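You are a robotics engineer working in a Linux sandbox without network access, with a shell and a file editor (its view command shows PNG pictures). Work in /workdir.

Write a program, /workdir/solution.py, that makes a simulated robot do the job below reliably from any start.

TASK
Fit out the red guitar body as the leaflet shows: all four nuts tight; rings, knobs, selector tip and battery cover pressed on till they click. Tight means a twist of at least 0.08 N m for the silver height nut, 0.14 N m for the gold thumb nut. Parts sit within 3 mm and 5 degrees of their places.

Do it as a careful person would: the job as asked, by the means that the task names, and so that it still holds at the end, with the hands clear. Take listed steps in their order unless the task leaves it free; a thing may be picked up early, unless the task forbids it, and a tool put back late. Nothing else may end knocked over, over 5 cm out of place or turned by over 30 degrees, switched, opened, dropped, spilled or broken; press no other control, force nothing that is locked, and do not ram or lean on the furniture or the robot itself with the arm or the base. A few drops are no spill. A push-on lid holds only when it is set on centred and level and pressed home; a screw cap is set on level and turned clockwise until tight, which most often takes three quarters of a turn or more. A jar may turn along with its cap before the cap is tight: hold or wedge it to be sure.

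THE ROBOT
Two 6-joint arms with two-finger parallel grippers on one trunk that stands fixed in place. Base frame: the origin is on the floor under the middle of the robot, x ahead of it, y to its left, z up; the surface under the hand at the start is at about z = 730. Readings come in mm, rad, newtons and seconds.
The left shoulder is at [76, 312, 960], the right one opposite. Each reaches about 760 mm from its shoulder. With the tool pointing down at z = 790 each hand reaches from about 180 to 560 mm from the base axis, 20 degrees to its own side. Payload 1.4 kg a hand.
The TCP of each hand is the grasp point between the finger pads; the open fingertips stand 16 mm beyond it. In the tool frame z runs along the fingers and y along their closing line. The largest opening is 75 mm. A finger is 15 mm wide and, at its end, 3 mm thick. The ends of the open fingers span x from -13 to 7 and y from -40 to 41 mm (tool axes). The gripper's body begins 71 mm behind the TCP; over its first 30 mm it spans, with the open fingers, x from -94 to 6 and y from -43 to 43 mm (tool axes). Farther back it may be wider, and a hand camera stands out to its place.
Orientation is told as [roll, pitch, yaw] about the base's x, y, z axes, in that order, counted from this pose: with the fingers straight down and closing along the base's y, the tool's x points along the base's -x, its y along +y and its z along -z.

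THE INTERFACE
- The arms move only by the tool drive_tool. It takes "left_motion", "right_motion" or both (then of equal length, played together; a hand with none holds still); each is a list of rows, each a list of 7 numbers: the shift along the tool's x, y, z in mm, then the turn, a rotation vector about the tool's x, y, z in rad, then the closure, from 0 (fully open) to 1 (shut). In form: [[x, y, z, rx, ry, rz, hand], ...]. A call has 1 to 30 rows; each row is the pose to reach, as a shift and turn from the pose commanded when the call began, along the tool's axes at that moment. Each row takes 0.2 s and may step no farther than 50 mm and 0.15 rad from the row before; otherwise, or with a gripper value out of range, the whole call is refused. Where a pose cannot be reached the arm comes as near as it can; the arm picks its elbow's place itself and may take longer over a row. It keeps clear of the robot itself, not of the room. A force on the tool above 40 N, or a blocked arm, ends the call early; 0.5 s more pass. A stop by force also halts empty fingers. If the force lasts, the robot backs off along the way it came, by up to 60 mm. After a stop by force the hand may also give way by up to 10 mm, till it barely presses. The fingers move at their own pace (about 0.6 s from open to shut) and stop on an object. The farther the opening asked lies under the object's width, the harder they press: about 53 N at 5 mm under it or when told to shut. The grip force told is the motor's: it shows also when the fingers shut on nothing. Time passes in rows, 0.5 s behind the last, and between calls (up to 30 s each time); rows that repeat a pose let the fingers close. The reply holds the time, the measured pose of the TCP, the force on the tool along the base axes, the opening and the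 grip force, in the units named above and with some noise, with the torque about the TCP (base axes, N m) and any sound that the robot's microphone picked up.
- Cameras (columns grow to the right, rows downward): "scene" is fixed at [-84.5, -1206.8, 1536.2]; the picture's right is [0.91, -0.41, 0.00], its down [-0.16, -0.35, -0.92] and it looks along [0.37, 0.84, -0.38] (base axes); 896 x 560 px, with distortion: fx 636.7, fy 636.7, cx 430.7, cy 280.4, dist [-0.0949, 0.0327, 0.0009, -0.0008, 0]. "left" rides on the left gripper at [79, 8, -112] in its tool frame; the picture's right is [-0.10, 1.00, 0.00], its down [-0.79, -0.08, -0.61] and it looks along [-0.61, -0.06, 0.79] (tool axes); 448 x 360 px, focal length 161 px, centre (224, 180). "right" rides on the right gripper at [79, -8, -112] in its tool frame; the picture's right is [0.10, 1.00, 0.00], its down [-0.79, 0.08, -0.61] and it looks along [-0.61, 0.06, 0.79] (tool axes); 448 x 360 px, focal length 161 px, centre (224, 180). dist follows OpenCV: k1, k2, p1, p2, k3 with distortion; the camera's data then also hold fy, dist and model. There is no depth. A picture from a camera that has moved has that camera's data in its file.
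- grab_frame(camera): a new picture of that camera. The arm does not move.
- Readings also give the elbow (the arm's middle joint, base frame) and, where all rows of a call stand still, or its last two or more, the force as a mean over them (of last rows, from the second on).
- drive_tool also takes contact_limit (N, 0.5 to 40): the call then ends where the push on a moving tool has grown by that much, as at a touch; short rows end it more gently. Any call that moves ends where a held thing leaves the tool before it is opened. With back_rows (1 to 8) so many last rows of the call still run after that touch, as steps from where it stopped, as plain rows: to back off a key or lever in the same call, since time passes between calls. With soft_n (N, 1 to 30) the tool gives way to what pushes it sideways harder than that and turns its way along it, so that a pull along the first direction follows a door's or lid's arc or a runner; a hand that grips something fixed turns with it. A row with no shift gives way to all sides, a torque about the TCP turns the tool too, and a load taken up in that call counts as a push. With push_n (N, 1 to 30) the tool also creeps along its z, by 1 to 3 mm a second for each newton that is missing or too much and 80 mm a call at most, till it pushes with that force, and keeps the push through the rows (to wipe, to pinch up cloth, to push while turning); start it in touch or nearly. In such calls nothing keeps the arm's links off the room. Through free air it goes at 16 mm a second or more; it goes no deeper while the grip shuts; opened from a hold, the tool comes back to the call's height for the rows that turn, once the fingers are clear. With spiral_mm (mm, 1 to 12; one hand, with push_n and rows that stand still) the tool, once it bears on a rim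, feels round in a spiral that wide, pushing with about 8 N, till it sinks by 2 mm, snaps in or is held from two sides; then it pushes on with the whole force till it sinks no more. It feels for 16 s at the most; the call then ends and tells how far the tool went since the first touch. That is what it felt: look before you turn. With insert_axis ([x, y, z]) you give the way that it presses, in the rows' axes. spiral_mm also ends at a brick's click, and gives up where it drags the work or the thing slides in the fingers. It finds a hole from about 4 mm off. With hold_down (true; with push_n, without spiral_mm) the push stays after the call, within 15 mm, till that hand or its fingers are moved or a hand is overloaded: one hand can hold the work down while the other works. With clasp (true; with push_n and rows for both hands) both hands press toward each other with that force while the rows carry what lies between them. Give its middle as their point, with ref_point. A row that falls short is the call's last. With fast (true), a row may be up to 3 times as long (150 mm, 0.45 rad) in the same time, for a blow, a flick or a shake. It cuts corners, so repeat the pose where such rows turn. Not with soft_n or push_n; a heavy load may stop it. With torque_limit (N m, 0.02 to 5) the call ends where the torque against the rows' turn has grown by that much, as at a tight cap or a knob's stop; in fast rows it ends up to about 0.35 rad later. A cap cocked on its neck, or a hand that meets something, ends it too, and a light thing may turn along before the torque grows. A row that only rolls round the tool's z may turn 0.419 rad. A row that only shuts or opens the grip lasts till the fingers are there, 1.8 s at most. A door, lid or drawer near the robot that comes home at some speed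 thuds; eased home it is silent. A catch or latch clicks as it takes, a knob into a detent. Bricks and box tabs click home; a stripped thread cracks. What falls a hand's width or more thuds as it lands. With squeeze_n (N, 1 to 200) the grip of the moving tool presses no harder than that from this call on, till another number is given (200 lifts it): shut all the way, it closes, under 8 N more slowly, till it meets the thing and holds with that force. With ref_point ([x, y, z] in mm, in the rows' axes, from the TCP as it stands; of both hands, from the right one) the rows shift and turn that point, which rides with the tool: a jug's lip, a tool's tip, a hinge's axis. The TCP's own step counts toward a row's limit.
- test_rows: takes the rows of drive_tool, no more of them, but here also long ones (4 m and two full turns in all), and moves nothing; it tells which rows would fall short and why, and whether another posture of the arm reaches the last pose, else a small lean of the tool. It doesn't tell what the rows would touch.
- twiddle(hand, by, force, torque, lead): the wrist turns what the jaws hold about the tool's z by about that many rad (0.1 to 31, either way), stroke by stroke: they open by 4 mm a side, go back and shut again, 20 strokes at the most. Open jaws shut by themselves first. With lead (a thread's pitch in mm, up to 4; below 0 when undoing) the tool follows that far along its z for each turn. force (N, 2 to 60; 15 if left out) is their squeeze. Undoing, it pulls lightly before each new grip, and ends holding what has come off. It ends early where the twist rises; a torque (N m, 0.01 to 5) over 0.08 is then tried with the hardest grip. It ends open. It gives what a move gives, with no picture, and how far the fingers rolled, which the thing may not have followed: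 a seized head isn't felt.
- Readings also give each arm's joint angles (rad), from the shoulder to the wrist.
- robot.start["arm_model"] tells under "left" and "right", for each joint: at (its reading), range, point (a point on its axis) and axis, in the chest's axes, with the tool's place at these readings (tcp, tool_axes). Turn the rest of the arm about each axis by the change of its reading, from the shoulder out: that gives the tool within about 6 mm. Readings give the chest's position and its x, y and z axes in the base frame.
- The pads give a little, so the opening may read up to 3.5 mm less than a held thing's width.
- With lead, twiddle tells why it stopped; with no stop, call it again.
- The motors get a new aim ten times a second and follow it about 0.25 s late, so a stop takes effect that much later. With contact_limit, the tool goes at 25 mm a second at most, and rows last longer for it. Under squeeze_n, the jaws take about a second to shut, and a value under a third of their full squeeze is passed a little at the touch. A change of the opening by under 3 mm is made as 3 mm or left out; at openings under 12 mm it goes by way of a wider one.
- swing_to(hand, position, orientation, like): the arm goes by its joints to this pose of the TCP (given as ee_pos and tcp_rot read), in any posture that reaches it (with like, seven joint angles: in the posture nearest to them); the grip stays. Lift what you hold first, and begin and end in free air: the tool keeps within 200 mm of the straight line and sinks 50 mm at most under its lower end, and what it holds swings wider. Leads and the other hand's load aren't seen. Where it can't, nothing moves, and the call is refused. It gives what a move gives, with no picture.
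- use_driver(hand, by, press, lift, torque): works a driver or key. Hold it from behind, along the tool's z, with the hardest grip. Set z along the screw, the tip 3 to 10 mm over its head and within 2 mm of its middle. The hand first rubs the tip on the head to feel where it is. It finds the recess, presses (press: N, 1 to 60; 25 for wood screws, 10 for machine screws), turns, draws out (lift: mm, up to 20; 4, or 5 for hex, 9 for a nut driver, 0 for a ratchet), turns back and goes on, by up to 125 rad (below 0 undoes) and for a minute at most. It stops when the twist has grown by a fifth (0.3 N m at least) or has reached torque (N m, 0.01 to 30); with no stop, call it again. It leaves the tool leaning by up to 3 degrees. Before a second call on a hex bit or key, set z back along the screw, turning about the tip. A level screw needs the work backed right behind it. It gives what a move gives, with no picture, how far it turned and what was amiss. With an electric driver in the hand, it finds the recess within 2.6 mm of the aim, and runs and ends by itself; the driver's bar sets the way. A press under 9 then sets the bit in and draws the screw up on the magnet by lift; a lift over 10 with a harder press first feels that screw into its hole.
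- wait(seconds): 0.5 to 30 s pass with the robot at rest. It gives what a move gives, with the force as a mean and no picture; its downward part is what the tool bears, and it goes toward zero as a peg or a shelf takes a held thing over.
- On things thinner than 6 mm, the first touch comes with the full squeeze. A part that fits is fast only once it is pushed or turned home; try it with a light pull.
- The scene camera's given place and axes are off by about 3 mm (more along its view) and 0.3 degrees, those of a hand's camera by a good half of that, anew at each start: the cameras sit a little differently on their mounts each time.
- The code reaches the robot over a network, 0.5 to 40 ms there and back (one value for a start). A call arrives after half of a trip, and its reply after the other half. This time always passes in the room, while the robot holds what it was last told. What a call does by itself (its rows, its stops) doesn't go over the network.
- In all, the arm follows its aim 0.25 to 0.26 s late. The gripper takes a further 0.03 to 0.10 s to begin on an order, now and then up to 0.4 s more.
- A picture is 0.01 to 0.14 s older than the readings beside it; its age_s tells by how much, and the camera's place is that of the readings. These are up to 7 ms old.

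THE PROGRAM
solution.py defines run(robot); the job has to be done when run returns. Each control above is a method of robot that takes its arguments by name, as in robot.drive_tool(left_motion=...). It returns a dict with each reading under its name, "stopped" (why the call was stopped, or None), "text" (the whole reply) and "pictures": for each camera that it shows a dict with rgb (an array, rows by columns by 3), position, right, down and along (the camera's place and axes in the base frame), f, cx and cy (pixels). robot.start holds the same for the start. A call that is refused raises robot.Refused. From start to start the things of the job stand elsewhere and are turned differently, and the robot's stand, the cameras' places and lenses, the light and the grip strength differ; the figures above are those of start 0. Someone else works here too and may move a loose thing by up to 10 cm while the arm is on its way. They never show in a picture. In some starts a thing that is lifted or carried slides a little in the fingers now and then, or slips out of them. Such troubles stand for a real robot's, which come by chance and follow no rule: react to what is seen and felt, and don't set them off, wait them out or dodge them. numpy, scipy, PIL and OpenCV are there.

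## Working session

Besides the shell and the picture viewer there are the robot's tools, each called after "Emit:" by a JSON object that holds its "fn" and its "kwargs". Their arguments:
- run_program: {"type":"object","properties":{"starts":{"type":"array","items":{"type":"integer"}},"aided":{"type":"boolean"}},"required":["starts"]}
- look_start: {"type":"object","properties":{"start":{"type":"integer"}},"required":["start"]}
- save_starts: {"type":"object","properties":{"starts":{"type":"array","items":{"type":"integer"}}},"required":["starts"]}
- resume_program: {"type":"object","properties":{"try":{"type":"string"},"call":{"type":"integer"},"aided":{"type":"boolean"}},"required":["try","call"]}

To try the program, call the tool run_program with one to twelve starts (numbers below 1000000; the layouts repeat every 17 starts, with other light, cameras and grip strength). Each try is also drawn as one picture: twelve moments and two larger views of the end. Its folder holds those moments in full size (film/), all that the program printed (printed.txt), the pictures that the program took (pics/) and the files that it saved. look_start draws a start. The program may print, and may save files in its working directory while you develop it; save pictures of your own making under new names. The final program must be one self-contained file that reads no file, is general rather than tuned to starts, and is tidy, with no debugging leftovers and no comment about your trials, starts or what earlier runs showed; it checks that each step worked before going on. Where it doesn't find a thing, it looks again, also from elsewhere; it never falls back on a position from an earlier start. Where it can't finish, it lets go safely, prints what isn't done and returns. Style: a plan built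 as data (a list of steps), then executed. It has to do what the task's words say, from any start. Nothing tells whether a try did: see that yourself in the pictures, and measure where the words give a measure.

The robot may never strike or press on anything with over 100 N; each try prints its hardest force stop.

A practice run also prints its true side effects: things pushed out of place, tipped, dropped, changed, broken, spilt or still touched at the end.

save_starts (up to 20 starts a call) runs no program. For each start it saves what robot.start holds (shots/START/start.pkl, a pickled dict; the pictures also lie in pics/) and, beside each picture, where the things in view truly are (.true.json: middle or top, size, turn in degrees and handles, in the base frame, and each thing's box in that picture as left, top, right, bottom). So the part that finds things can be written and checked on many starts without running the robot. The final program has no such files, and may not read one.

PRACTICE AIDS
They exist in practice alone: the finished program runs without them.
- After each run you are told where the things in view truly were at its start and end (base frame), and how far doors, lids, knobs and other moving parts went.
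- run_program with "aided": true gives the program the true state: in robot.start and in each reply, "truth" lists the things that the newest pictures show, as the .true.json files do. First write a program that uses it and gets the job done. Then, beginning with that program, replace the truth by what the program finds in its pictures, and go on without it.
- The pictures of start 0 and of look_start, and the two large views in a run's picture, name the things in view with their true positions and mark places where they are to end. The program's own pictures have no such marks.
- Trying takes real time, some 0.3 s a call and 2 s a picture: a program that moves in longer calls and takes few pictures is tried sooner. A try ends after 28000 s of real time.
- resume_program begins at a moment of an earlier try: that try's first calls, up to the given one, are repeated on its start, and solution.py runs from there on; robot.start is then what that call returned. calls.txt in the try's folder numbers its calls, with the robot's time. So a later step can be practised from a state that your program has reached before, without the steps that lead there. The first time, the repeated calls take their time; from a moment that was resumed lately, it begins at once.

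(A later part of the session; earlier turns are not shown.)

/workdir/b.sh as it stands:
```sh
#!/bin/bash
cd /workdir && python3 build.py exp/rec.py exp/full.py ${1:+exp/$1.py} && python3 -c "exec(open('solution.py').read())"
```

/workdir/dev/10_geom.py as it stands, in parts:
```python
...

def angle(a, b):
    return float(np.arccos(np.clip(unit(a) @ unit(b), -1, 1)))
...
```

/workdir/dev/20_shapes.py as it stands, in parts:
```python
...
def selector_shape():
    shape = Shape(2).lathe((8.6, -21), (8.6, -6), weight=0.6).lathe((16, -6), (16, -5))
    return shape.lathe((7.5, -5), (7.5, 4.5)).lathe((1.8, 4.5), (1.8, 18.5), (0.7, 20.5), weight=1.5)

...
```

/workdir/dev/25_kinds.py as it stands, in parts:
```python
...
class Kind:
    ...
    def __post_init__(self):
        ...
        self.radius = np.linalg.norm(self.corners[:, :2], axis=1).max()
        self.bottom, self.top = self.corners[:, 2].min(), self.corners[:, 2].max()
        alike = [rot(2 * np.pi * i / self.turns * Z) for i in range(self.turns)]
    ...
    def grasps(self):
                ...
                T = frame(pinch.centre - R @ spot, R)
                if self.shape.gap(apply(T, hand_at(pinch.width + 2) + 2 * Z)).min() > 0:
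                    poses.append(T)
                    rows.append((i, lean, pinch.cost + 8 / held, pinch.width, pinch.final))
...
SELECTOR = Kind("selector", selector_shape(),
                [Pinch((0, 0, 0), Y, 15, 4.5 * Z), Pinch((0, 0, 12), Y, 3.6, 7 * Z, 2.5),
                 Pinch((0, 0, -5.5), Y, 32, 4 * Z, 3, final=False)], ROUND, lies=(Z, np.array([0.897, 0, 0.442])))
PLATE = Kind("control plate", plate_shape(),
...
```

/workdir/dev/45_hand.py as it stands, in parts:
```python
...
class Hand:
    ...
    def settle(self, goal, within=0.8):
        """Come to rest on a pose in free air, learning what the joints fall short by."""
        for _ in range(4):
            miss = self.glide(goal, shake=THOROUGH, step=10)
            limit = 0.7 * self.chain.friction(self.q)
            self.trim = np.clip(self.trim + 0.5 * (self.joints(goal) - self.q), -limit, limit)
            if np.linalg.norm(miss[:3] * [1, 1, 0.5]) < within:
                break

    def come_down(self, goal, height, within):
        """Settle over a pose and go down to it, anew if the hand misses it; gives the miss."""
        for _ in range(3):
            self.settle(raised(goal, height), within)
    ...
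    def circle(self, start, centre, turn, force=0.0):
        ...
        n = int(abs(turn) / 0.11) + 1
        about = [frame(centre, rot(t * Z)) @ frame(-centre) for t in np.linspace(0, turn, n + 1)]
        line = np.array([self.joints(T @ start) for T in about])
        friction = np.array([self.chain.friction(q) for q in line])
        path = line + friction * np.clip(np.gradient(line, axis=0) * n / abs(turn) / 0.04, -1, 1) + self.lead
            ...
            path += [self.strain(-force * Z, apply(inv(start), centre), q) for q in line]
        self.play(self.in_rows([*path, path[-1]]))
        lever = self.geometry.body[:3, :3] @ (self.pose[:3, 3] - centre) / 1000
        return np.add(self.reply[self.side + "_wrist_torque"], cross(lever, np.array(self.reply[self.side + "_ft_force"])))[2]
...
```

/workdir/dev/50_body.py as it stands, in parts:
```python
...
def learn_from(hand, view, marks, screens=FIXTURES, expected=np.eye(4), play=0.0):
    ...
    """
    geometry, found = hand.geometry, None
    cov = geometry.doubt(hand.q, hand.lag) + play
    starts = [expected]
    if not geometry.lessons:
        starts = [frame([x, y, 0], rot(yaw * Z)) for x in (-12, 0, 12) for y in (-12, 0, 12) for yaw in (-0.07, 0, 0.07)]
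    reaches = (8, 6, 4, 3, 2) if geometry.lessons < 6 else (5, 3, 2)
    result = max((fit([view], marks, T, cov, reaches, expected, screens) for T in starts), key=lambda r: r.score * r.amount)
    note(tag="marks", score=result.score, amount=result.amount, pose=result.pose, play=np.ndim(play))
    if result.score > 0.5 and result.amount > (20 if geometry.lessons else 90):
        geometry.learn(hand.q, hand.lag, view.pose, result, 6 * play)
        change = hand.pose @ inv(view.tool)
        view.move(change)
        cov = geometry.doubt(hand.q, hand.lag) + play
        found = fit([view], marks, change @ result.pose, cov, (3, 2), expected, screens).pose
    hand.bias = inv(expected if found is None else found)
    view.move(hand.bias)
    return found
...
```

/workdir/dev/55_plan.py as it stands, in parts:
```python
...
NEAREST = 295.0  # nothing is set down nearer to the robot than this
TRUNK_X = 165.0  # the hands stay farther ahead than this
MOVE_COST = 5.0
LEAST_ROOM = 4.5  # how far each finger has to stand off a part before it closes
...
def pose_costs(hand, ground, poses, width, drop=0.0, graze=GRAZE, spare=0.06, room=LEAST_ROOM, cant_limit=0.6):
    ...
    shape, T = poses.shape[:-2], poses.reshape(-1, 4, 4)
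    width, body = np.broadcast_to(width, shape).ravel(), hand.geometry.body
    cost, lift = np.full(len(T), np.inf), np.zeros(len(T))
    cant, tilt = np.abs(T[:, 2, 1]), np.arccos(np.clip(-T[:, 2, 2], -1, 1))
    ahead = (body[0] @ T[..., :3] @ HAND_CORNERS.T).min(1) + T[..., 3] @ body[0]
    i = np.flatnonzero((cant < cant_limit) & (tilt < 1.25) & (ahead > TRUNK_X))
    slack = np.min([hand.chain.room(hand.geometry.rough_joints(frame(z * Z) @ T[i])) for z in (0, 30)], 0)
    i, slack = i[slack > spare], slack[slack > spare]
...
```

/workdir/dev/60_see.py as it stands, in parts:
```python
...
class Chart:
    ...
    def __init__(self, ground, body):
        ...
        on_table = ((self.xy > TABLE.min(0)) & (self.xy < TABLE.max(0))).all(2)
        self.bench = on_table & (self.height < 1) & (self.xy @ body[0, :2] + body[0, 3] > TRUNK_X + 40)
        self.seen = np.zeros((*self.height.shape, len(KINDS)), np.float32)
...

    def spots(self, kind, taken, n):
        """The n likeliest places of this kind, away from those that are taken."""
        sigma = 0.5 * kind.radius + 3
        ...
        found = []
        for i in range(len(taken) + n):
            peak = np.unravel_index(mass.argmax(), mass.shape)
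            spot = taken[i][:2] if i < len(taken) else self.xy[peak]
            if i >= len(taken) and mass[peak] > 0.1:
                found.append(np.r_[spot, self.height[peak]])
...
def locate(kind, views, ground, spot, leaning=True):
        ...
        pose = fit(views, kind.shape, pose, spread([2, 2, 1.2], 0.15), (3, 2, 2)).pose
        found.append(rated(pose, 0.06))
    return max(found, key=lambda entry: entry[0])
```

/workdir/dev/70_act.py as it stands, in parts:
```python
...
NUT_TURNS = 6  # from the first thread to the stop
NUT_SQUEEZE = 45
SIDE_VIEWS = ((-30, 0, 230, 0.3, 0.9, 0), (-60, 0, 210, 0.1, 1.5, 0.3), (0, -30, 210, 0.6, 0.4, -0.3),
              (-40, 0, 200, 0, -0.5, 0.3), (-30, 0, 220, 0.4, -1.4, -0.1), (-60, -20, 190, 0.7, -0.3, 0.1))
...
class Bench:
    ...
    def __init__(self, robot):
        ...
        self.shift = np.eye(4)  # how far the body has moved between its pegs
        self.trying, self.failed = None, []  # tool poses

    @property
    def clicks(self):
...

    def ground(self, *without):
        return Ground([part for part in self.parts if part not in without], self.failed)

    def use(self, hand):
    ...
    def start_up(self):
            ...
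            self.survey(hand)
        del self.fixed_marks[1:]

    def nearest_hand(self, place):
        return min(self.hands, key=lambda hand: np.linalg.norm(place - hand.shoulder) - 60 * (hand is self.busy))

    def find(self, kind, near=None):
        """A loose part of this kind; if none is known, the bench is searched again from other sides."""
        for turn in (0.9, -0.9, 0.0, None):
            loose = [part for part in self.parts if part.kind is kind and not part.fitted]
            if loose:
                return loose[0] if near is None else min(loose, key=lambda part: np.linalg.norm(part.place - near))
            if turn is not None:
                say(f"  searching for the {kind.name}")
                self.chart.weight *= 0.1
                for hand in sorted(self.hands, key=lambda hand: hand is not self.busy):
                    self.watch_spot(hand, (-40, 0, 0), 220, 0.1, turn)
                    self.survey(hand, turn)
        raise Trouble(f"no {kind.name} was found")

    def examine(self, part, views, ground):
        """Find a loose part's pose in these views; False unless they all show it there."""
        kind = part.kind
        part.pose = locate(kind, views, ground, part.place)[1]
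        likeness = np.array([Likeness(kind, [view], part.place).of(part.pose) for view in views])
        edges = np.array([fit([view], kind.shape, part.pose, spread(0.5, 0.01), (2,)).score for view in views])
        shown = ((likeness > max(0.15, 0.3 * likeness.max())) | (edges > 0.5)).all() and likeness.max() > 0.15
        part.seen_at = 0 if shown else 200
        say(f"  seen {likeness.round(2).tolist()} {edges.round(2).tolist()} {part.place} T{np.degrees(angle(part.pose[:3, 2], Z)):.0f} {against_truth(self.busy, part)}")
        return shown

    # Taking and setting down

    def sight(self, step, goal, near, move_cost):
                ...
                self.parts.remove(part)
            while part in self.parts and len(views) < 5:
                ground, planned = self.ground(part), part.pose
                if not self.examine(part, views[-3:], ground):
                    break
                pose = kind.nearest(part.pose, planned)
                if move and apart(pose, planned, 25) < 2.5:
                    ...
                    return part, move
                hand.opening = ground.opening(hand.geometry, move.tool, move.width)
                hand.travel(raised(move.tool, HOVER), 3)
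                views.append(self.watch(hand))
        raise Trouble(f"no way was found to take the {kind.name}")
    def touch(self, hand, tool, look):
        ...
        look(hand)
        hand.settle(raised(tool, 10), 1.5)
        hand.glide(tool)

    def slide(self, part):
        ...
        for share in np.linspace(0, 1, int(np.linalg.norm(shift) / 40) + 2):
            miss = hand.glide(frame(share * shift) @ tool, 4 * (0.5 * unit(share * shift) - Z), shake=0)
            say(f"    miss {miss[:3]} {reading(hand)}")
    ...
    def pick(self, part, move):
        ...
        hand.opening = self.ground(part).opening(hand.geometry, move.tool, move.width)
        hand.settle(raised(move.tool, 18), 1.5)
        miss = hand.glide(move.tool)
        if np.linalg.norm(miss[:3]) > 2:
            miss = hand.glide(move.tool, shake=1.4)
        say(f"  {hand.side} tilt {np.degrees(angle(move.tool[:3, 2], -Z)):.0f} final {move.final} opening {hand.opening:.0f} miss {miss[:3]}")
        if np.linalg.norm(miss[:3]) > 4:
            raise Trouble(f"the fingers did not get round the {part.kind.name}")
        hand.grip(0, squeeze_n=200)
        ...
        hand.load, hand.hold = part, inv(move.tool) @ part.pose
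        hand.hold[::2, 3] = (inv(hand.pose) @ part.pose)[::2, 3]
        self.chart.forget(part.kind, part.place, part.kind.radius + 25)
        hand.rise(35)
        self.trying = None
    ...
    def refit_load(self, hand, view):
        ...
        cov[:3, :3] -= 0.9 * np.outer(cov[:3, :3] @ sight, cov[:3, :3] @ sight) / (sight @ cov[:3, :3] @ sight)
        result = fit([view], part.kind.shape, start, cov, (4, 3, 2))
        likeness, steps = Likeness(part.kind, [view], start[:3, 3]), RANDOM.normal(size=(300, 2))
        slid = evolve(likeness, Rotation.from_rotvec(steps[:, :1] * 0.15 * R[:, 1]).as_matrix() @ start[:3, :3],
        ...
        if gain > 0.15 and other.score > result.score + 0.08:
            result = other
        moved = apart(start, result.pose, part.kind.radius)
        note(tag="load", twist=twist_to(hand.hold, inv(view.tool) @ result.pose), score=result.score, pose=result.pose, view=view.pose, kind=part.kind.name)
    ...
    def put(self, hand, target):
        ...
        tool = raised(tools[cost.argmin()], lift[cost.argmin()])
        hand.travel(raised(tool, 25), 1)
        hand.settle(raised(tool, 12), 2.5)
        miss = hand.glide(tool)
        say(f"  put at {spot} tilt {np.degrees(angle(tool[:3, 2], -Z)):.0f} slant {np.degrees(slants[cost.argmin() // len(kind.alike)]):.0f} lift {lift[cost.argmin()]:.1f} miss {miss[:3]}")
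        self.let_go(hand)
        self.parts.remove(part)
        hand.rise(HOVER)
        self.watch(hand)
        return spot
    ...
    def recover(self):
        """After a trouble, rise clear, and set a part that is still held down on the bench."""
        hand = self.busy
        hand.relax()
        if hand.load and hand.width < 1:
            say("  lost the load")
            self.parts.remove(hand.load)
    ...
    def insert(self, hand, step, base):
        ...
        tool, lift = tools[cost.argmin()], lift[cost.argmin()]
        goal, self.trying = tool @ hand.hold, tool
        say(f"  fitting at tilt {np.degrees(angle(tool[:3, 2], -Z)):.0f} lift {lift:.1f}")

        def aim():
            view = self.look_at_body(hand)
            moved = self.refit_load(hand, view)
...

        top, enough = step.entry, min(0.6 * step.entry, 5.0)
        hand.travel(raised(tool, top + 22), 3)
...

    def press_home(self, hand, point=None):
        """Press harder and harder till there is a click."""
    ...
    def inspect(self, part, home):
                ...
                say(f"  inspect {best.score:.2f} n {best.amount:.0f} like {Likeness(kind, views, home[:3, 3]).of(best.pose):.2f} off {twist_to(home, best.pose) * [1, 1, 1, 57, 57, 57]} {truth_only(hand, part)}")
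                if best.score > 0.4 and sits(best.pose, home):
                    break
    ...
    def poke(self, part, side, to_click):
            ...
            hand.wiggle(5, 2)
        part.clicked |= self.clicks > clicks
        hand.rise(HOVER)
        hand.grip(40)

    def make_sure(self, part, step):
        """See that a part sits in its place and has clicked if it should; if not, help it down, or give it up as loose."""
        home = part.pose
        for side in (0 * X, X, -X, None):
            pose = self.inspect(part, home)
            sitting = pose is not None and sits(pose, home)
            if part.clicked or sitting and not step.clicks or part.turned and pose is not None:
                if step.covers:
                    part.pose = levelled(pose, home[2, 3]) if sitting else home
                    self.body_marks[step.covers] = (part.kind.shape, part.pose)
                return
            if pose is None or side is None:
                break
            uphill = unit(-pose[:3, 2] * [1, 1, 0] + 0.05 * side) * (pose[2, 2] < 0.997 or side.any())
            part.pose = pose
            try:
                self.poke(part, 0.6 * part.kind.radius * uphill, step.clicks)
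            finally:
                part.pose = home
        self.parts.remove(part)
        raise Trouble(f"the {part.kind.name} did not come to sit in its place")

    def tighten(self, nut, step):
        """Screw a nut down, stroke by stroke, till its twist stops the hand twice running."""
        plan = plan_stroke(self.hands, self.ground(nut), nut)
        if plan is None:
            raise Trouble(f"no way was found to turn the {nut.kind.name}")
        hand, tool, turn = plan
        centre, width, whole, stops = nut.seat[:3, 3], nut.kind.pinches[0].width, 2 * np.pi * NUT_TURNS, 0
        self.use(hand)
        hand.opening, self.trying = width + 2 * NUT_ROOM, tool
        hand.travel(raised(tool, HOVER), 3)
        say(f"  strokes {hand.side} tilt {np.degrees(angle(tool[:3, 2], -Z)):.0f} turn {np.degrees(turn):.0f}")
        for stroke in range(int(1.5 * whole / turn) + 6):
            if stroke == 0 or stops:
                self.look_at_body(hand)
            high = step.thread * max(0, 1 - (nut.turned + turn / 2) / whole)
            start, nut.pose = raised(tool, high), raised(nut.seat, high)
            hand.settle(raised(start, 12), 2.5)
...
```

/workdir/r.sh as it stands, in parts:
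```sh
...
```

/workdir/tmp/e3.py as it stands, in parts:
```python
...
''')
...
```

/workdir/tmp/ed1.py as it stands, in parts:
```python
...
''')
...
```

```bash
cd /workdir && cat > tmp/ed2.py <<'E'
from sub import *
f='dev/20_shapes.py'
sub(f,'''lathe((8.6, -21), (8.6, -6), weight=0.6).lathe((16, -6), (16, -5))
    return shape.lathe((7.5, -5), (7.5, 4.5))''','''lathe((8.6, -21), (8.6, -5), weight=0.6).lathe((16, -5), (16, -3.7))
    return shape.lathe((7.5, -3.7), (7.5, 4.5))''')
f='dev/25_kinds.py'
sub(f,'''                if self.shape.gap(apply(T, hand_at(pinch.width + 2) + 2 * Z)).min() > 0:
''','''                if self.shape.gap(apply(T, hand_at(pinch.width + 2) + np.arange(-3, 3)[:, None, None] * Z)).min() > 0:
''','Pinch((0, 0, -5.5), Y, 32','Pinch((0, 0, -4.4), Y, 32','[Pinch((0, 0, 0), Y, 15, 4.5 * Z)','[Pinch((0, 0, 0.4), Y, 15, 4.1 * Z)',
'''        self.bottom, self.top =''','''        self.girth = self.corners[:, :2].max(0).min()
        self.bottom, self.top =''')
f='dev/55_plan.py'
sub(f,'''TRUNK_X = 165.0  # the hands stay farther ahead than this
''','','''    width, body = np.broadcast_to(width, shape).ravel(), hand.geometry.body
''','''    width = np.broadcast_to(width, shape).ravel()
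''','''    ahead = (body[0] @ T[..., :3] @ HAND_CORNERS.T).min(1) + T[..., 3] @ body[0]
    i = np.flatnonzero((cant < cant_limit) & (tilt < 1.25) & (ahead > TRUNK_X))
''','''    i = np.flatnonzero((cant < cant_limit) & (tilt < 1.25))
''')
f='dev/60_see.py'
sub(f,'> TRUNK_X + 40)','> TRUNK_CORNER[0] + 50)',
'''    def spots(self, kind, taken, n):
        """The n likeliest places of this kind, away from those that are taken."""''','''    def expect(self, part):
        """Enter a part that has just been set down."""
        near = np.linalg.norm(self.xy - part.place[:2], axis=2) < np.sqrt(part.kind.area / np.pi)
        self.seen[near], self.weight[near] = np.eye(len(KINDS))[KINDS.index(part.kind)], 0.6

    def spots(self, kind, taken, n):
        """The n likeliest places of this kind, away from those that are taken, and one more if it stands out."""''',
'''        for i in range(len(taken) + n):''','''        for i in range(len(taken) + n + (n > 0)):''','mass[peak] > 0.1:','mass[peak] > (0.1 if len(found) < n else 0.4):',
'''        found.append(rated(pose, 0.06))
''','''        if min(angle(pose[:3, :3] @ up, Z) for up in kind.lies) * kind.radius > 2.5:
            found.append(rated(pose, 0.06))
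''')
f='dev/50_body.py'
between(f,'    geometry, found = hand.geometry, None','    note(tag="marks"','''    geometry, found = hand.geometry, None

    def fitted(stride, reaches):
        cov = geometry.doubt(hand.q, hand.lag) + play + spread([stride, stride, 0], [0, 0, stride / 300])
        shifts = itertools.product({-stride, 0, stride}, repeat=3)
        starts = [frame([x, y, 0], rot(turn / 170 * Z)) @ expected for x, y, turn in shifts]
        return max((fit([view], marks, T, cov, reaches, expected, screens) for T in starts), key=lambda r: r.score * r.amount)

    result = fitted(0 if geometry.lessons else 12, (8, 6, 4, 3, 2) if geometry.lessons < 6 else (5, 3, 2))
    if geometry.lessons and result.score < 0.5 and result.amount > 60:
        wider = fitted(5, (5, 3, 2))
        say(f"    wider {result.score:.2f} {wider.score:.2f} {wider.pose[:3, 3]}")
        if wider.score > result.score + 0.25:
            result = wider
            geometry.loosen(4)
''')
f='dev/70_act.py'
sub(f,'''NUT_SQUEEZE = 45
''','''FREE_TWIST = 0.16  # the most (N m) that the joints' friction adds to the twist that is read
''','''        self.trying, self.failed = None, []  # tool poses
''','''        self.trying, self.failed = None, []  # tool poses
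        self.doubts = []  # the kinds and places that a close look did not bear out
''','''    def ground(self, *without):
        return Ground([part for part in self.parts if part not in without], self.failed)
''','''    def ground(self, part):
        """Everything but this part and what else it may have been taken for."""
        return Ground([other for other in self.parts if other is not part and (
            other.fitted or np.linalg.norm(other.place - part.place) > 0.6 * (other.kind.girth + part.kind.girth))], self.failed)

    def loosen(self, shift):
        for hand in self.hands:
            hand.geometry.loosen(shift)
''','''        del self.fixed_marks[1:]
''','''        del self.fixed_marks[1:]
        self.loosen(0)
''')
between(f,'    def find(self','    def examine(','''    def find(self, kind, near=None):
        """A loose part of this kind; if none is known, the bench is searched again from other sides."""
        def doubts(part):
            return sum(other is kind and np.linalg.norm(place - part.place) < 30 for other, place in self.doubts)

        for turn in (0.9, -0.9, 0.0, None):
            loose = [part for part in self.parts if part.kind is kind and not part.fitted and doubts(part) < 4]
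            if loose:
                return min(loose, key=lambda part: doubts(part) + (0 if near is None else min(np.linalg.norm(part.place - near) / 60, 1.5)))
            if turn is not None:
                say(f"  searching for the {kind.name}")
                self.chart.weight *= 0.1
                self.doubts = []
                for hand in sorted(self.hands, key=lambda hand: hand is not self.busy):
                    self.watch_spot(hand, (-40, 0, 0), 220, 0.1, turn)
                    self.survey(hand, turn)
        raise Trouble(f"no {kind.name} was found")

''')
between(f,'    def examine(','    # Taking and setting down','''    def examine(self, part, views, ground):
        """Find a loose part's pose in these views; False unless they all show it there."""
        kind = part.kind
        pose = locate(kind, views, ground, part.place)[1]
        likeness = np.array([Likeness(kind, [view], pose[:3, 3]).of(pose) for view in views])
        edges = np.array([fit([view], kind.shape, pose, spread(0.5, 0.01), (2,)).score for view in views])
        shown = ((likeness > max(0.15, 0.3 * likeness.max())) | (edges > 0.5)).all()
        shown &= (likeness + 2 * np.maximum(edges - 0.6, 0)).max() > 0.15
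        part.pose, part.seen_at = (pose, 0) if shown else (part.pose, 200)
        say(f"  seen {likeness.round(2).tolist()} {edges.round(2).tolist()} {pose[:3, 3]} T{np.degrees(angle(pose[:3, 2], Z)):.0f} {against_truth(self.busy, Part(kind, pose))}")
        return shown

''')
sub(f,'''            while part in self.parts and len(views) < 5:
                ground, planned = self.ground(part), part.pose
                if not self.examine(part, views[-3:], ground):
                    break
''','''            for _ in range(4):
                ground, planned = self.ground(part), part.pose
                if part not in self.parts:
                    break
                if not self.examine(part, views[-3:], ground):
                    if len(views) == 1 or not self.examine(part, views[-1:], ground):
                        self.doubts.append((kind, near))
                        break
                    del views[:-1]
''','''                hand.opening = ground.opening(hand.geometry, move.tool, move.width)
                hand.travel(raised(move.tool, HOVER), 3)
''','''                hand.opening, self.trying = ground.opening(hand.geometry, move.tool, move.width), move.tool
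                hand.travel(raised(move.tool, HOVER), 3)
''','''4 * (0.5 * unit(share * shift) - Z), shake=0)''','''4 * (0.5 * unit(share * shift) - Z), shake=())''',
'''        hand.settle(raised(move.tool, 18), 1.5)
        miss = hand.glide(move.tool)
        if np.linalg.norm(miss[:3]) > 2:
            miss = hand.glide(move.tool, shake=1.4)
''','''        miss = hand.come_down(move.tool, 20, 1.5)
''','''        if np.linalg.norm(miss[:3]) > 4:
            raise Trouble(f"the fingers''','''        if np.linalg.norm(miss) > 4:
            raise Trouble(f"the fingers''',
'''        hand.hold[::2, 3] = (inv(hand.pose) @ part.pose)[::2, 3]
''','''        hand.hold[::2, 3] = (inv(hand.pose) @ part.pose)[::2, 3]
        hand.grasp = hand.hold
''','''        result = fit([view], part.kind.shape, start, cov, (4, 3, 2))
''','''        result = fit([view], part.kind.shape, start, cov, (4, 3, 2), view.tool @ hand.grasp)
''','''            result = other
''','''            result, hand.grasp = other, inv(view.tool) @ other.pose
''','''        hand.travel(raised(tool, 25), 1)
        hand.settle(raised(tool, 12), 2.5)
        miss = hand.glide(tool)
''','''        self.trying = tool
        hand.travel(raised(tool, 28), 1)
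        hand.settle(raised(tool, 14), 2.5)
        miss = hand.glide(tool)
''','''        self.let_go(hand)
        self.parts.remove(part)
        hand.rise(HOVER)
''','''        if miss[2] > 6:
            hand.rise(HOVER)
            raise Trouble(f"something was in the way of setting the {kind.name} down")
        part.pose, part.seen_at, self.trying = resting(kind, target[:3, :3], spot), np.inf, None
        self.let_go(hand)
        self.chart.expect(part)
        hand.rise(HOVER)
''','''        hand = self.busy
        hand.relax()
''','''        hand = self.busy
        hand.relax()
        self.loosen(1.5)
''')
between(f,'        top, enough = step.entry','    def press_home(','''        top, enough, jams = step.entry, min(0.6 * step.entry, 5.0), 0
        hand.travel(raised(tool, top + 24), 3)
        hand.settle(raised(aim()[0], top + 11), 2)
        grid = np.stack(np.meshgrid(*[np.arange(-5, 5.1, 0.25)] * 2), -1)
        far = (grid ** 2).sum(-1) - 0.5 * (grid @ tool[:2, 0]) ** 2
        belief = fresh = np.exp(-far / (2 * 1.1 ** 2)) + 0.08 * np.exp(-far / (2 * 2.5 ** 2))
        for attempt in range(24):
            tool, moved = aim()
            belief = fresh if moved > 2.5 else belief
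            feeling = attempt == 0 and step.entry < 6
            offset = 4.5 * unit(tool[:2, 1]) if feeling else grid.reshape(-1, 2)[cv2.GaussianBlur(belief, (0, 0), 3).argmax()]
            landed, now = self.dab(hand, tool, offset, top, 1 if feeling else 4)
            say(f"  dab {attempt} aim {offset} top {top:.1f} landed {landed} now {now}")
            if now[2] < top - enough and np.linalg.norm(now[:2]) < 7 and not feeling:
                jams += 1
                if self.sink(hand, tool, lift) or jams > 1 and not step.clicks:
                    return
            else:
                belief = belief * (1 - 0.6 * np.exp(-(((grid - landed[:2]) ** 2).sum(-1) / 1.2 ** 2) ** 2))
                top = now[2] if feeling else max(top, min(now[2], top + 2))
            hand.glide(raised(hand.pose, tool[2, 3] + top + 9 - hand.pose[2, 3]), shake=())
            if jams > 3:
                break
        raise Trouble(f"the {part.kind.name} did not go in")

    def dab(self, hand, tool, offset, top, stirs):
        """Come down on one spot and stir; gives where the tool landed and where it got to, from its goal."""
        hand.settle(hand.over(frame(tool[:3, 3] + [*offset, top], tool[:3, :3]), 8), 1.0)
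        hand.dip(hand.pose[2, 3] - tool[2, 3] - top + 5)
        landed = now = twist_to(tool, hand.pose)[:3]
        for _ in range(stirs):
            if now[2] < top - 6:
                break
            hand.wiggle()
            before, now = now, twist_to(tool, hand.pose)[:3]
            if before[2] - now[2] < 0.7:
                break
        return landed, now

    def sink(self, hand, tool, lift):
        """Lower a load that has entered its hole, as far as the fingers can follow; False if it sticks."""
        goal = frame([*hand.pose[:2, 3], tool[2, 3] + lift], tool[:3, :3])
        left = hand.glide(raised(goal, -1.5))[2] - 1.5 if hand.pose[2, 3] > goal[2, 3] + 2 else 0
        for force in (2, 4, 6, 8):
            say(f"  sink left {left:.1f} {reading(hand)}")
            if left < 1.5:
                break
            hand.wiggle(force, 4)
            left = hand.pose[2, 3] - goal[2, 3]
        return left < 4

''')
sub(f,'''                if best.score > 0.4 and sits(best.pose, home):''','''                if best.score > 0.4 and sits(kind, best.pose, home):''',
'''        hand.settle(raised(tool, 10), 1.5)
''','''        hand.settle(raised(tool, 12), 1.5)
''','''        part.clicked |= self.clicks > clicks
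''','''        say(f"    felt {hand.pose[2, 3] - tool[2, 3]:.1f}")
        part.clicked |= self.clicks > clicks
''')
between(f,'    def make_sure(',None,'''    def make_sure(self, part, step):
        """See that a part sits in its place and has clicked if it should; if not, help it down, or give it up as loose."""
        home = part.pose
        for side in (0 * X, X, -X, None):
            pose = home if part.clicked or part.turned else self.inspect(part, home)
            if pose is not None and sits(part.kind, pose, home) and (part.clicked or not step.clicks or side is None):
                if step.covers:
                    part.pose = levelled(pose, home[2, 3])
                    self.body_marks[step.covers] = (part.kind.shape, part.pose)
                return
            if pose is None or side is None:
                break
            uphill = unit(-pose[:3, 2] * [1, 1, 0] + 0.05 * side) * (pose[2, 2] < 0.997 or side.any())
            part.pose = pose
            try:
                self.poke(part, 0.6 * part.kind.radius * uphill, step.clicks)
            finally:
                part.pose = home
        self.parts.remove(part)
        raise Trouble(f"the {part.kind.name} did not come to sit in its place")

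    def tighten(self, nut, step):
        """Screw a nut down, stroke by stroke, till it resists with more than its twist in two grips running."""
        plan = plan_stroke(self.hands, self.ground(nut), nut)
        if plan is None:
            raise Trouble(f"no way was found to turn the {nut.kind.name}")
        hand, tool, arc = plan
        centre, width, whole = nut.seat[:3, 3], nut.kind.pinches[0].width, 2 * np.pi * NUT_TURNS
        self.use(hand)
        hand.opening, self.trying = width + 2 * NUT_ROOM, tool
        hand.travel(raised(tool, HOVER), 3)
        say(f"  strokes {hand.side} tilt {np.degrees(angle(tool[:3, 2], -Z)):.0f} turn {np.degrees(arc):.0f}")
        nut.turned, firm_grips = min(nut.turned, whole), 0
        for stroke in range(int(1.3 * whole / arc) + 4):
            if stroke % 3 == 0 or nut.turned > whole - 0.5:
                self.look_at_body(hand)
            high = step.thread * max(0, 1 - (nut.turned + arc / 2) / whole)
            start, nut.pose = raised(tool, high), raised(nut.seat, high)
            miss = hand.come_down(start, 13, 1.8)
            hand.grip(0, squeeze_n=200)
            say(f"    miss {miss} w {hand.width} {truth_only(hand, nut)}")
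            if abs(hand.width - width + 1.3) > 2.6:
                raise Trouble(f"the {nut.kind.name} was not between the fingers")
            made, firm = self.stroke(hand, nut, start, arc, step.twist + FREE_TWIST, firm_grips)
            firm_grips = firm_grips + 1 if firm else 0
            hand.grip(width + 2 * NUT_ROOM)
            end = about(centre, -made) @ raised(start, 18)
            hand.glide(end, shake=(), step=8)
            if firm_grips >= (2 if nut.turned > 0.98 * whole else 4):
                hand.rise(HOVER - 18)
                self.loosen(1.5)
                nut.pose, self.trying = nut.seat, None
                pose = None if nut.turned > 0.98 * whole else self.inspect(nut, nut.seat)
                if pose is None or pose[2, 3] < centre[2] + 2.5:
                    return
                raise Trouble(f"the {nut.kind.name} stuck before it was down")
            hand.circle(end, centre, made)
        raise Trouble(f"the {nut.kind.name} did not come tight")

    def stroke(self, hand, nut, start, arc, twist, wary):
        """Turn a gripped nut, in small steps near its stop; gives how far, and whether it resisted twice running."""
        centre, width, made, firm = nut.seat[:3, 3], hand.width, 0.0, 0
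        while firm < 2 and made < arc - 0.1 + 0.3 * firm and abs(hand.width - width) < 2:
            free = 2 * np.pi * NUT_TURNS - 0.7 - nut.turned
            piece = 0.2 if firm or wary else min(np.clip(free, 0.2, 0.9), arc - made)
            felt = hand.circle(about(centre, -made) @ start, centre, -piece, 2.0)
            made, nut.turned, firm = made + piece, nut.turned + piece, firm + 1 if felt > twist else 0
            say(f"    turned {nut.turned / 2 / np.pi:.2f} twist {felt:.2f} w {hand.width} off {twist_to(about(centre, -made) @ start, hand.pose) * [1, 1, 1, 57, 57, 57]} {last_stroke()}")
            if hand.reply["stopped"]:
                break
        return made, firm >= 2


def sits(kind, pose, home):
    miss = twist_to(home, pose)
    return np.linalg.norm(miss[:3]) < 2.8 and np.linalg.norm(miss[3:]) < max(0.07, 2.2 / kind.radius)
''')
sub('dev/10_geom.py','''def angle(a, b):''','''def about(centre, turn):
    """A turn about the upright line through a point."""
    return frame(centre, rot(turn * Z)) @ frame(-centre)


def angle(a, b):''')
sub('dev/45_hand.py','''        about = [frame(centre, rot(t * Z)) @ frame(-centre) for t in np.linspace(0, turn, n + 1)]
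        line = np.array([self.joints(T @ start) for T in about])
''','''        line = np.array([self.joints(about(centre, t) @ start) for t in np.linspace(0, turn, n + 1)])
''')
sub('dev/80_job.py','''                bench.tighten(part, step)
''','''                bench.tighten(part, step)
            bench.loosen(0.7)
''')
E
./r.sh tmp/ed2.py && grep -n "shake=0\|shake=1\|FRICTION\|TRUNK_X\|\.trim" dev/[1-8]*.py | cut -c1-150; cat label4.py; cat tmp/t3.py
```

```text
dev/40_arm.py:6:FRICTION = np.array([0.51, 0.97, 0.23, 0.12, 0.13, 0.13])  # N m in each joint without a load
dev/40_arm.py:7:LOAD_FRICTION = np.array([0, 0.133, 0.197, 0.06, 0.21, 0])  # and the share of its load that adds to it
dev/40_arm.py:87:        return (FRICTION + LOAD_FRICTION * np.abs(self.gravity(q))) / STIFFNESS
dev/45_hand.py:29:        self.aim, self.trim, self.backlash = self.q, np.zeros(6), 0.0
dev/45_hand.py:49:        return self.trim - DROOP * self.chain.gravity(self.q) / STIFFNESS
dev/45_hand.py:155:            self.trim = np.clip(self.trim + 0.5 * (self.joints(goal) - self.q), -limit, limit)
dev/45_hand.py:165:                miss = self.glide(goal, shake=1.15 * MILD)[:3]
"per-pixel labels for every picture of logged aided runs: label4.py RUN... -> data/set_RUN.pkl"
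from label3 import *
SHIFT=frame([1.35,.9,0]); POSES=pickle.load(open('/workdir/data/poses.pkl','rb'))
for k in POSES:
    if k[0]==7 and 'knob' in k[1] and k[6]>80: POSES[k]=POSES[k]@frame(R=rot(np.pi*X))
def true_pose(t,L):
    "pose in the est. frame, and whether the lean's direction is known"
    T=SHIFT@pose_of(t,L); k=canon(POSES,key(L,t))
    if (t['tilt'] or 0)<4 or t['tilt']>176: return T,True
    if POSES.get(k) is not None: return frame(T[:3,3],POSES[k][:3,:3]),True
    return T,False
HOLES=np.zeros((300,400),np.uint8)
for sh in POCKETS.values(): cv2.fillPoly(HOLES,[(sh.edges[:,:2]+[200,150]).round().astype(np.int32)],1)
def render(v,parts,unsure):
    cls=np.zeros(v.size[::-1],np.uint8); up=cls.copy(); depth=np.full(cls.shape,np.inf)
    for kind,T in parts:
        c=cast(v,kind.shape,T)
        if c is None: continue
        box,d,p=c
        for sh,S in [*v.screens[:2],(BODY,np.eye(4)),(SLAB,np.eye(4))]:
            _,e,hit=cast(v,sh,S,box)
            if sh is BODY: e=np.where(HOLES[np.clip(hit[...,1]+150,0,299).astype(int),np.clip(hit[...,0]+200,0,399).astype(int)]>0,np.inf,e)
            d=np.where(e<d-(0 if sh in FINGERS.values() else 1.5),np.inf,d)
        m=d<depth[box]; depth[box][m]=d[m]; cls[box][m]=ORDER.index(kind)+1
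        cls[box][m&(cast(v,*v.screens[2],box)[1]<d)]=255
        z=abs(p[...,2])/kind.top if kind.two_sided else (p[...,2]-kind.bottom)/(kind.top-kind.bottom)
        up[box][m]=(np.clip(z,0,1)*255)[m]
    for kind,T in unsure:
        uv,d=v.project(T[:3,3]); r=np.linalg.norm(kind.corners,axis=1).max()*v.f/d*(1+.5*np.linalg.norm(uv-v.centre)/v.f)
        if d>15 and r<300 and abs(uv).max()<2000: cls[(cv2.circle(np.zeros_like(cls),tuple(uv.astype(int).tolist()),int(r+2),1,-1)>0)&(cls==0)]=255
    return cls,up
def label(run,every=1):
    L=int(run.split('start')[1])%17; d=readlog(run); G=geos(d); out=[]; kept=[]; last={}; width={}; low=0
    pics=[e for e in d['log'] if e['call']=='grab_frame']
    for e in pics[::-1]:
        for name in NAMES:
            ts=[t for t in things(e) if t['name']==name]
            last[name]=(ts+[t for t in last.get(name,[]) if all(np.linalg.norm(np.subtract(t['centre'],u['centre']))>8 for u in ts)])[:COUNT[NAMES[name]]]
    for e in d['log']:
        for side in G:
            if 'reply' in e and side+'_width' in e['reply']: width[side]=e['reply'][side+'_width']
        if e['call']!='grab_frame' or e['args']['camera'] not in G: continue
        side=e['args']['camera']; g=G[side]; pic=picture(e); parts=[]; unsure=[]
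        given=inv(read_pose(d['start'],side))@camera_pose(d['start']['pictures'][side]); q=g.chain.inverse(camera_pose(pic)@inv(given)); T=g.tool(q)
        for name,kind in NAMES.items():
            ts=[t for t in things(e) if t['name']==name]
            last[name]=(ts+[t for t in last[name] if all(np.linalg.norm(np.subtract(t['centre'],u['centre']))>8 for u in ts)])[:COUNT[kind]]
            for i,t in enumerate(last[name]):
                P,known=true_pose(t,L)
                (parts if known and i<len(ts) else unsure).append((kind,P))
        if any(np.linalg.norm(twist_to(T,K)*[1,1,1,80,80,80])<14 for K in kept[-4:]): continue
        v=View(pic,T@g.mount,[(sh,T@l) for sh,l in hand_pieces(width.get(side,75))]); v.tool=T; own=list(v.screens)
        model=[(s,np.eye(4)) for s in (*POCKETS.values(),BOARD_EDGE)]+[(k.shape,P) for k,P in parts if P[2,3]<-15 and P[2,2]>.998]
        v.screens+=[(k.shape,P) for k,P in parts+unsure if P[2,3]>=-15]
        r=fit([v],model,np.eye(4),g.doubt(q,0)+spread(1,.002),(5,3,2)); v.screens=own
        if r.score<.42: low+=1; continue
        v.move(inv(r.pose)); kept.append(T)
        for i,(kind,P) in enumerate(parts):
            if np.linalg.norm(P[:3,3]-v.eye)<220:
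                f=fit([v],kind.shape,P,spread(.5,[.02,.02,.01]),(3,2),screens=[(BODY,np.eye(4))]+[(k.shape,Q) for k,Q in parts if Q is not P and np.linalg.norm(Q[:3,3]-P[:3,3])<60])
                if f.score>.5: parts[i]=(kind,f.pose)
        cls,up=render(v,parts,unsure)
        uv=[v.project(P[:3,3])[0] for kind,P in parts if v.shows(P[None,:3,3],-3)[0]]
        out.append(dict(png=e['reply']['pictures'][side]['rgb'],lab=cv2.imencode('.png',np.dstack([cls,up,up*0]))[1],spots=np.array(uv).reshape(-1,2),parts=[(k.name,P) for k,P in parts],camera=v.pose,tool=v.tool,width=width.get(side,75),f=pic['f'],cx=pic['cx'],cy=pic['cy'],n=e['n']))
    pickle.dump(out[::every],open('data/set_'+run.split('/')[-1]+'.pkl','wb')); print(run[5:],len(out),'low',low,end='; ',flush=True)
if __name__=='__main__':
    for run in sys.argv[1:]: label(run,int(os.environ.get('EVERY',1)))
import sys; sys.path.insert(0,'/workdir')
from label4 import *
say=lambda t:None
def layout(L):
    st=pickle.load(open(f'shots/{L}/start.pkl','rb')); rb=SimpleNamespace(start=st); hands=[Hand(rb,s) for s in ('left','right')]
    body=body_of(L)@inv(SHIFT)
    for h in hands: h.geometry.reset(body)
    seen={}; import json
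    for c in ['scene','left','right']:
        for t in json.load(open(f'shots/{L}/pics/000_{c}.true.json'))['things']:
            if t['name'] in NAMES: seen[canon(POSES,key(L,t))]=t
    parts=[Part(NAMES[t['name']],true_pose(t,L)[0]) for t in seen.values()]
    for k,T in POSES.items():
        if k[0]==L and k not in seen and sum(p.kind is NAMES[k[1]] for p in parts)<COUNT[NAMES[k[1]]]: parts.append(Part(NAMES[k[1]],frame(apply(SHIFT@inv(body_of(L)),k[2:5]),T[:3,:3])))
    for p in parts:
        if abs(p.pose[2,2])>.998: p.pose=resting(p.kind,turn_onto(p.pose[:3,2],Z*np.sign(p.pose[2,2]))@p.pose[:3,:3],np.r_[p.place[:2],-36 if p.place[2]+p.kind.bottom>-42 else -48])
    return hands,parts,body
if __name__=='__main__':
  for L in map(int,sys.argv[1:]):
    hands,parts,body=layout(L); out=[]; t=time.time(); total=0
    for step in PLAN:
        kind=step.kind
        c=[p for p in parts if p.kind is kind and not p.fitted]
        if not c: out.append('(no %s)'%kind.name); continue
        p=c[0]; goal=step.goal(); txt=''; at=apply(body,p.place).round().astype(int); T0=np.degrees(angle(p.pose[:3,2],Z))
        for n in range(6):
            m=plan_move(hands,Ground([q for q in parts if q is not p]),p,step,goal,None,MOVE_COST*(1+n))
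            if m is None:
                sh=plan_slide(hands,Ground([q for q in parts if q is not p]),p); txt+=' NONE%s T%d slide %s'%(at,T0,sh if sh is None else sh.round())
                if sh is None: break
                p.pose=frame(sh)@p.pose; continue
            txt+=' %s%d'%(m.hand.side[0],np.degrees(angle(m.tool[:3,2],-Z))); total+=1
            if m.final: break
            p.pose=m.target
        else: txt+=' LOOP'
        p.pose=goal; p.fitted=True
        if kind in (HEIGHT_NUT,THUMB_NUT):
            p.pose=p.seat=frame(step.seat); s=plan_stroke(hands,Ground([q for q in parts if q is not p]),p)
            txt+=' NOSTROKE' if s is None else ' [%s%d/%d]'%(s[0].side[0],np.degrees(angle(s[1][:3,2],-Z)),np.degrees(s[2]))
        out.append(kind.name.split()[-1][:3]+txt)
    print('L%d'%L,CEN[L],'%d moves %.0fs:'%(total,time.time()-t),';'.join(out),flush=True)
```

```bash
cd /workdir && cat > tmp/ed3.py <<'E'
from sub import *
sub('dev/45_hand.py','''        self.play(self.in_rows([*path, path[-1]]))
''','''        if not self.play(self.in_rows([*path, path[-1]])):
            raise Trouble("the hand was stopped in a turn")
''')
sub('dev/70_act.py','made < arc - 0.1 + 0.3 * firm and','made < arc - 0.1 and','''            piece = 0.2 if firm or wary else min(np.clip(free, 0.2, 0.9), arc - made)
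''','''            piece = min(0.2 if firm or wary else np.clip(free, 0.2, 0.9), arc - made)
''','''            if hand.reply["stopped"]:
                break
        return made, firm >= 2
''','''        return made, firm > 0
''','gives how far, and whether it resisted twice running.','gives how far, and whether it resisted in the end.',
'''            hand.grip(0, squeeze_n=200)
            say(f"    miss {miss} w''','''            if np.linalg.norm(miss) > 5:
                raise Trouble(f"the fingers did not get round the {nut.kind.name}")
            hand.grip(0, squeeze_n=200)
            say(f"    miss {miss} w''')
E
./r.sh tmp/ed3.py
cat > exp/rec.py <<'E'


import pickle, time, traceback, collections
LOG = collections.deque(maxlen=40); SEEN = {}; OUT = []
np.set_printoptions(suppress=True, precision=1, linewidth=200)
class TimeUp(BaseException): pass
def record(entry):
    if not OUT: OUT.append(open('log.pkl', 'wb'))
    LOG.append(entry); pickle.dump(entry, OUT[0])
class Rec:
    "records every call"
    def __init__(s, robot):
        s.r, s.start, s.Refused, s.n, s.truth, s.t = robot, robot.start, robot.Refused, 0, robot.start.get('truth'), 0
        record(dict(call='start', start=robot.start))
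    def __getattr__(s, name):
        def call(**kw):
            if time.time() - T0 > CAP: raise TimeUp
            rep = getattr(s.r, name)(**kw); s.n += 1; s.t = rep.get('t', s.t)
            if rep.get('truth'): s.truth = rep['truth']
            keep = dict(rep)
            if name == 'grab_frame':
                for t in rep.get('truth') or []: SEEN[(t['name'], tuple(np.round(np.array(t['centre']) / 8)))] = t
            else: keep.pop('truth', None)
            if keep.get('pictures'): keep['pictures'] = {c: {**p, 'rgb': cv2.imencode('.png', np.ascontiguousarray(p['rgb']), [cv2.IMWRITE_PNG_COMPRESSION, 1])[1]} for c, p in keep['pictures'].items()}
            record(dict(n=s.n, call=name, args=kw, reply=keep))
            return rep
        return call
def note(**kw):
    if kw.get('tag') == 'text':
        if 'heard' in kw['text']: say('    ' + kw['text'][kw['text'].index('heard'):][:60])
    else: record(dict(call='note', **kw))
def dump(robot, hands):
    record(dict(call='geo', geo={h.side: {k: v for k, v in h.geometry.__dict__.items() if k != 'chain'} for h in hands})); OUT[0].flush()
E
python3 - <<'E'
import sys; sys.path.insert(0,'/workdir/tmp')
from sub import *
sub('exp/full.py','T0 = time.time(); real_run','CAP = 3600; T0 = time.time(); real_run','''    seen = {}
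    for e in LOG:
        for t in (e.get('reply') or {}).get('truth') or []: seen[(t['name'], tuple(np.round(np.array(t['centre']) / 8)))] = t
''','''    seen = SEEN; dump(None, bench.hands)
''',"    except Exception: say(traceback.format_exc()); print('CRASH')","    except Exception: say(traceback.format_exc()); print('CRASH')\n    except TimeUp: say('TIME UP'); print('TIME UP')",
"for e in LOG[::-1][:12]:","for e in list(LOG)[::-1][:14]:","    return 'Tz %s %s' % (r[side + '_wrist_torque'][2], (r['stopped'] or '')[:60])","    return 'Tz %s F %s' % (r[side + '_wrist_torque'][2], r[side + '_ft_force'])",
"call {robot.n} real {time.time() - T0:.0f} cpu {time.process_time():.0f}\")\n    if step.on","call {robot.n} real {time.time() - T0:.0f} cpu {time.process_time():.0f}\"); dump(robot, bench.hands)\n    if step.on")
sub('rl.py','''    D=pickle.load(open(path+'/log.pkl','rb'))
    return D
''','''    f=open(path+'/log.pkl','rb'); D=pickle.load(f)
    if 'log' in D: return D
    D['log']=[]
    while True:
        try: e=pickle.load(f)
        except (EOFError,pickle.UnpicklingError): return D
        if e['call']=='geo': D['geo']=e['geo']; D.setdefault('geos',[]).append((len(D['log']),e['geo']))
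        else: D['log'].append(e)
''')
sub('tmp/replay.py',"d=pickle.load(open(f'/workdir/runs/{run}/log.pkl','rb')); g=","from rl import readlog; d=readlog(f'/workdir/runs/{run}'); g=","g['note']=lambda **k:None","g['note']=lambda **k:None; g['record']=lambda e:g['LOG'].append(e); g['dump']=lambda *a:None")
E
./b.sh && (./r.sh tmp/t3.py 0 1 2 3 4 5 6 7 8 > tmp/p1.txt & ./r.sh tmp/t3.py 9 10 11 12 13 14 15 16 > tmp/p2.txt; wait; cat tmp/p1.txt tmp/p2.txt | cut -c1-420)
```

```text
L0 (517, -8) 20 moves 36s: nut l15 [l30/119];nut l0 [l7/180];tai l7;bri l22;nut l7 [l30/135];nut l0 [l0/180];pic l22;pic l30;rin l30;rin l30;bat r0 l30;sel r0;pla r22;cov r29 l30;tip r17 r7;kno r0;kno r29
L1 (567, -58) 24 moves 60s: nut l37 [r52/90];nut l7 [l30/119];tai l22;bri l30;nut l16 l29 [l45/105];nut l0 [l22/135];pic l37;pic r22;rin l46 r30;rin l45 r22;bat r7 l45;sel r44;pla r45 l7;cov r0 l45;tip r14 r7;kno r0;kno l7
L2 (567, 42) 25 moves 66s: nut l29 [l37/105];nut l0 [l15/180];tai l15;bri l37;nut l47 l14 [l45/119];nut l31 l0 [l7/180];pic l22;pic l29;rin l30 l22;rin l29;bat r22 l37;sel r0;pla r44 l0;cov r0 l37;tip r16 r14;kno l0;kno r0 l0
L3 (517, -8) 25 moves 46s: nut l14 [l30/119];nut l0 [l7/180];tai l7;bri l22;nut l12 l7 [l30/135];nut l0 [l0/180];pic l22;pic l14 r15;rin l41 l22;rin l30;bat r29 l30;sel r0;pla r35 l0;cov r7 l30;tip r15 r22 r7;kno r0;kno r22
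L4 (567, -58) 21 moves 53s: nut l37 [r52/90];nut l7 [l30/119];tai l22;bri NONE[724  11 735] T0 slide None;nut l29 [l45/105];nut l0 [l22/135];pic l37;pic l37 r22;rin l37;rin l52;bat l45;sel r0;pla r22;cov r30 l45;tip r20 r7;kno r47 l30 l0;kno r22
L5 (517, -8) 21 moves 39s: nut l14 [l30/119];nut l0 [l7/180];tai l7;bri l22;nut l7 [l30/135];nut l20 l0 [l0/180];pic l22;pic l16 r15;rin l31 l22;rin l37;bat r0 l30;sel r37;pla r30;(no battery cover);tip r12 r7;kno r0;kno r22
L6 (517, -58) 24 moves 22s: nut l22 [l37/119];nut l0 [l15/180];tai l19 l15;bri l22;nut l14 [l30/105];nut l0 [l7/180];pic l36 r15;pic l29 r7;rin l38 r15;rin l37 r7;bat r45;sel r0;pla r33 l0;cov r44;tip r36 r7;kno r0;kno r15
L7 (567, -8) 25 moves 69s: nut l37 [l37/75];nut l0 [l22/135];tai NONE[371 245 737] T0 slide [ -0. -11.   0.] l22;bri l22;nut l29 [l45/105];nut l37 l0 [l15/165];pic l31 l30;pic l45;rin l22 l30;rin l45;bat r0 l45;sel r0;pla r4 l0;cov r0 l45;tip r34 r7;kno r22;kno r51 l0
L8 (567, 42) 25 moves 56s: nut l29 [l37/105];nut l42 l0 [l15/180];tai l15;bri l30;nut l22 [l45/119];nut l0 [l7/180];pic l22;pic l19 r30;rin l44 l22;rin l30;bat r0 l37;sel r0;pla r45 l0;cov r22 l37;tip r26 r14;kno r29;kno r52 l0
L9 (467, 42) 23 moves 47s: nut l0 [l7/180];nut l0 [l0/180];tai l0;bri l0;nut l11 l0 [l7/180];nut l30 [l0/180];pic l0;pic l15;rin l22;rin l37 r7;bat r0 l0;sel r0;pla r12 l0;cov r11 l7;tip r18 r7;kno r0;kno r22
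L10 (567, -108) 25 moves 89s: nut l37 [r45/90];nut l37 r7 [r30/119];tai l29;bri l37;nut l37 [l52/90];nut l7 [l30/119];pic l44;pic l0 r30;rin l49 r22;rin l52 r15;bat r52;sel r0;pla r25 r14;cov r44 r52;tip r20 r7;kno r45 r0;kno r0
L11 (567, -58) 24 moves 46s: nut l37 [r52/90];nut l7 [l30/119];tai l22;bri l37;nut l30 [l45/105];nut l7 [l22/135];pic r19 r30;pic l45 r22;rin l51 r30;rin l45 r22;bat r18 l45;sel r0;pla r29;cov r0 l45;tip r32 r7;kno l0;kno r22
L12 (467, -8) 20 moves 16s: nut l0 [l15/180];nut l0 [l0/180];tai l0;bri l14;nut l0 [l7/180];nut l0 [l0/180];pic l7;pic l15 r7;rin l7 l7;rin l22;bat l14;sel l0;pla r0 l0;(no battery cover);tip r21 r7;kno r0;kno r0
L13 (467, 42) 20 moves 10s: nut l0 [l7/180];nut l7 [l0/180];tai l0;bri l7;nut l0 [l7/180];nut l0 [l0/180];pic l0;pic l15;rin l22;rin l14;bat r0 l0;sel r0;pla r22;cov r0 l0;tip r37 r7;kno r0;kno l22
L14 (467, -58) 21 moves 59s: nut l0 [l22/135];nut l30 l0 [l0/180];tai l0;bri l7;nut l14 l0 [l15/180];nut l0 [l0/180];pic l15;pic l30;rin l14;rin l30;bat r23 l15;sel r0;pla r14;cov r37;tip r18 r7;kno r7;kno r0
L15 (517, -8) 22 moves 17s: nut l14 [l30/119];nut l0 [l7/180];tai l7;bri l14;nut l7 [l30/135];nut l0 [l0/180];pic l22;pic l34 r15;rin l31 l22;rin l29;bat r0 l30;sel r0;pla r22;cov r17 l30;tip r37 r7;kno l0;kno r22
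L16 (467, -108) 22 moves 21s: nut l14 [r22/150];nut l0 [r0/180];tai l7;bri l15;nut l0 [l22/119];nut r0 [l7/180];pic l30;pic l0 r0;rin l14 r15;rin l37 r0;bat r37;sel r24 r0;pla r0;(no battery cover);tip r8 r22 r7;kno r0;kno r7
```

```bash
cd /workdir && ./b.sh && (python3 -m pyflakes solution.py 2>/dev/null | head; true) && grep -n "def stroke" -A16 dev/70_act.py | cut -c1-140 && tail -c 300 solution.py
```

```text
523:    def stroke(self, hand, nut, start, arc, twist, wary):
524-        """Turn a gripped nut, in small steps near its stop; gives how far, and whether it resisted in the end."""
525-        centre, width, made, firm = nut.seat[:3, 3], hand.width, 0.0, 0
526-        while firm < 2 and made < arc - 0.1 and abs(hand.width - width) < 2:
527-            free = 2 * np.pi * NUT_TURNS - 0.7 - nut.turned
528-            piece = min(0.2 if firm or wary else np.clip(free, 0.2, 0.9), arc - made)
529-            felt = hand.circle(about(centre, -made) @ start, centre, -piece, 2.0)
530-            made, nut.turned, firm = made + piece, nut.turned + piece, firm + 1 if felt > twist else 0
531-            say(f"    turned {nut.turned / 2 / np.pi:.2f} twist {felt:.2f} w {hand.width} off {twist_to(about(centre, -made) @ start, ha
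532-        return made, firm > 0
533-
534-
535-def sits(kind, pose, home):
536-    miss = twist_to(home, pose)
537-    return np.linalg.norm(miss[:3]) < 2.8 and np.linalg.norm(miss[3:]) < max(0.07, 2.2 / kind.radius)
say(f'  FAILED {error}'); print('FAILED', step.kind.name)
    except Exception:
        say('  BUG ' + traceback.format_exc()[-700:]); print('BUG', step.kind.name); BUGS.append(1)
        if len(BUGS) > 1: raise
        with contextlib.suppress(Trouble): bench.recover()
    FAILED.append(step.kind)
```

```bash
cd /workdir && echo "CAP = 540" > exp/short.py && ./b.sh short && tail -2 solution.py
```

```text
    FAILED.append(step.kind)
CAP = 540
```

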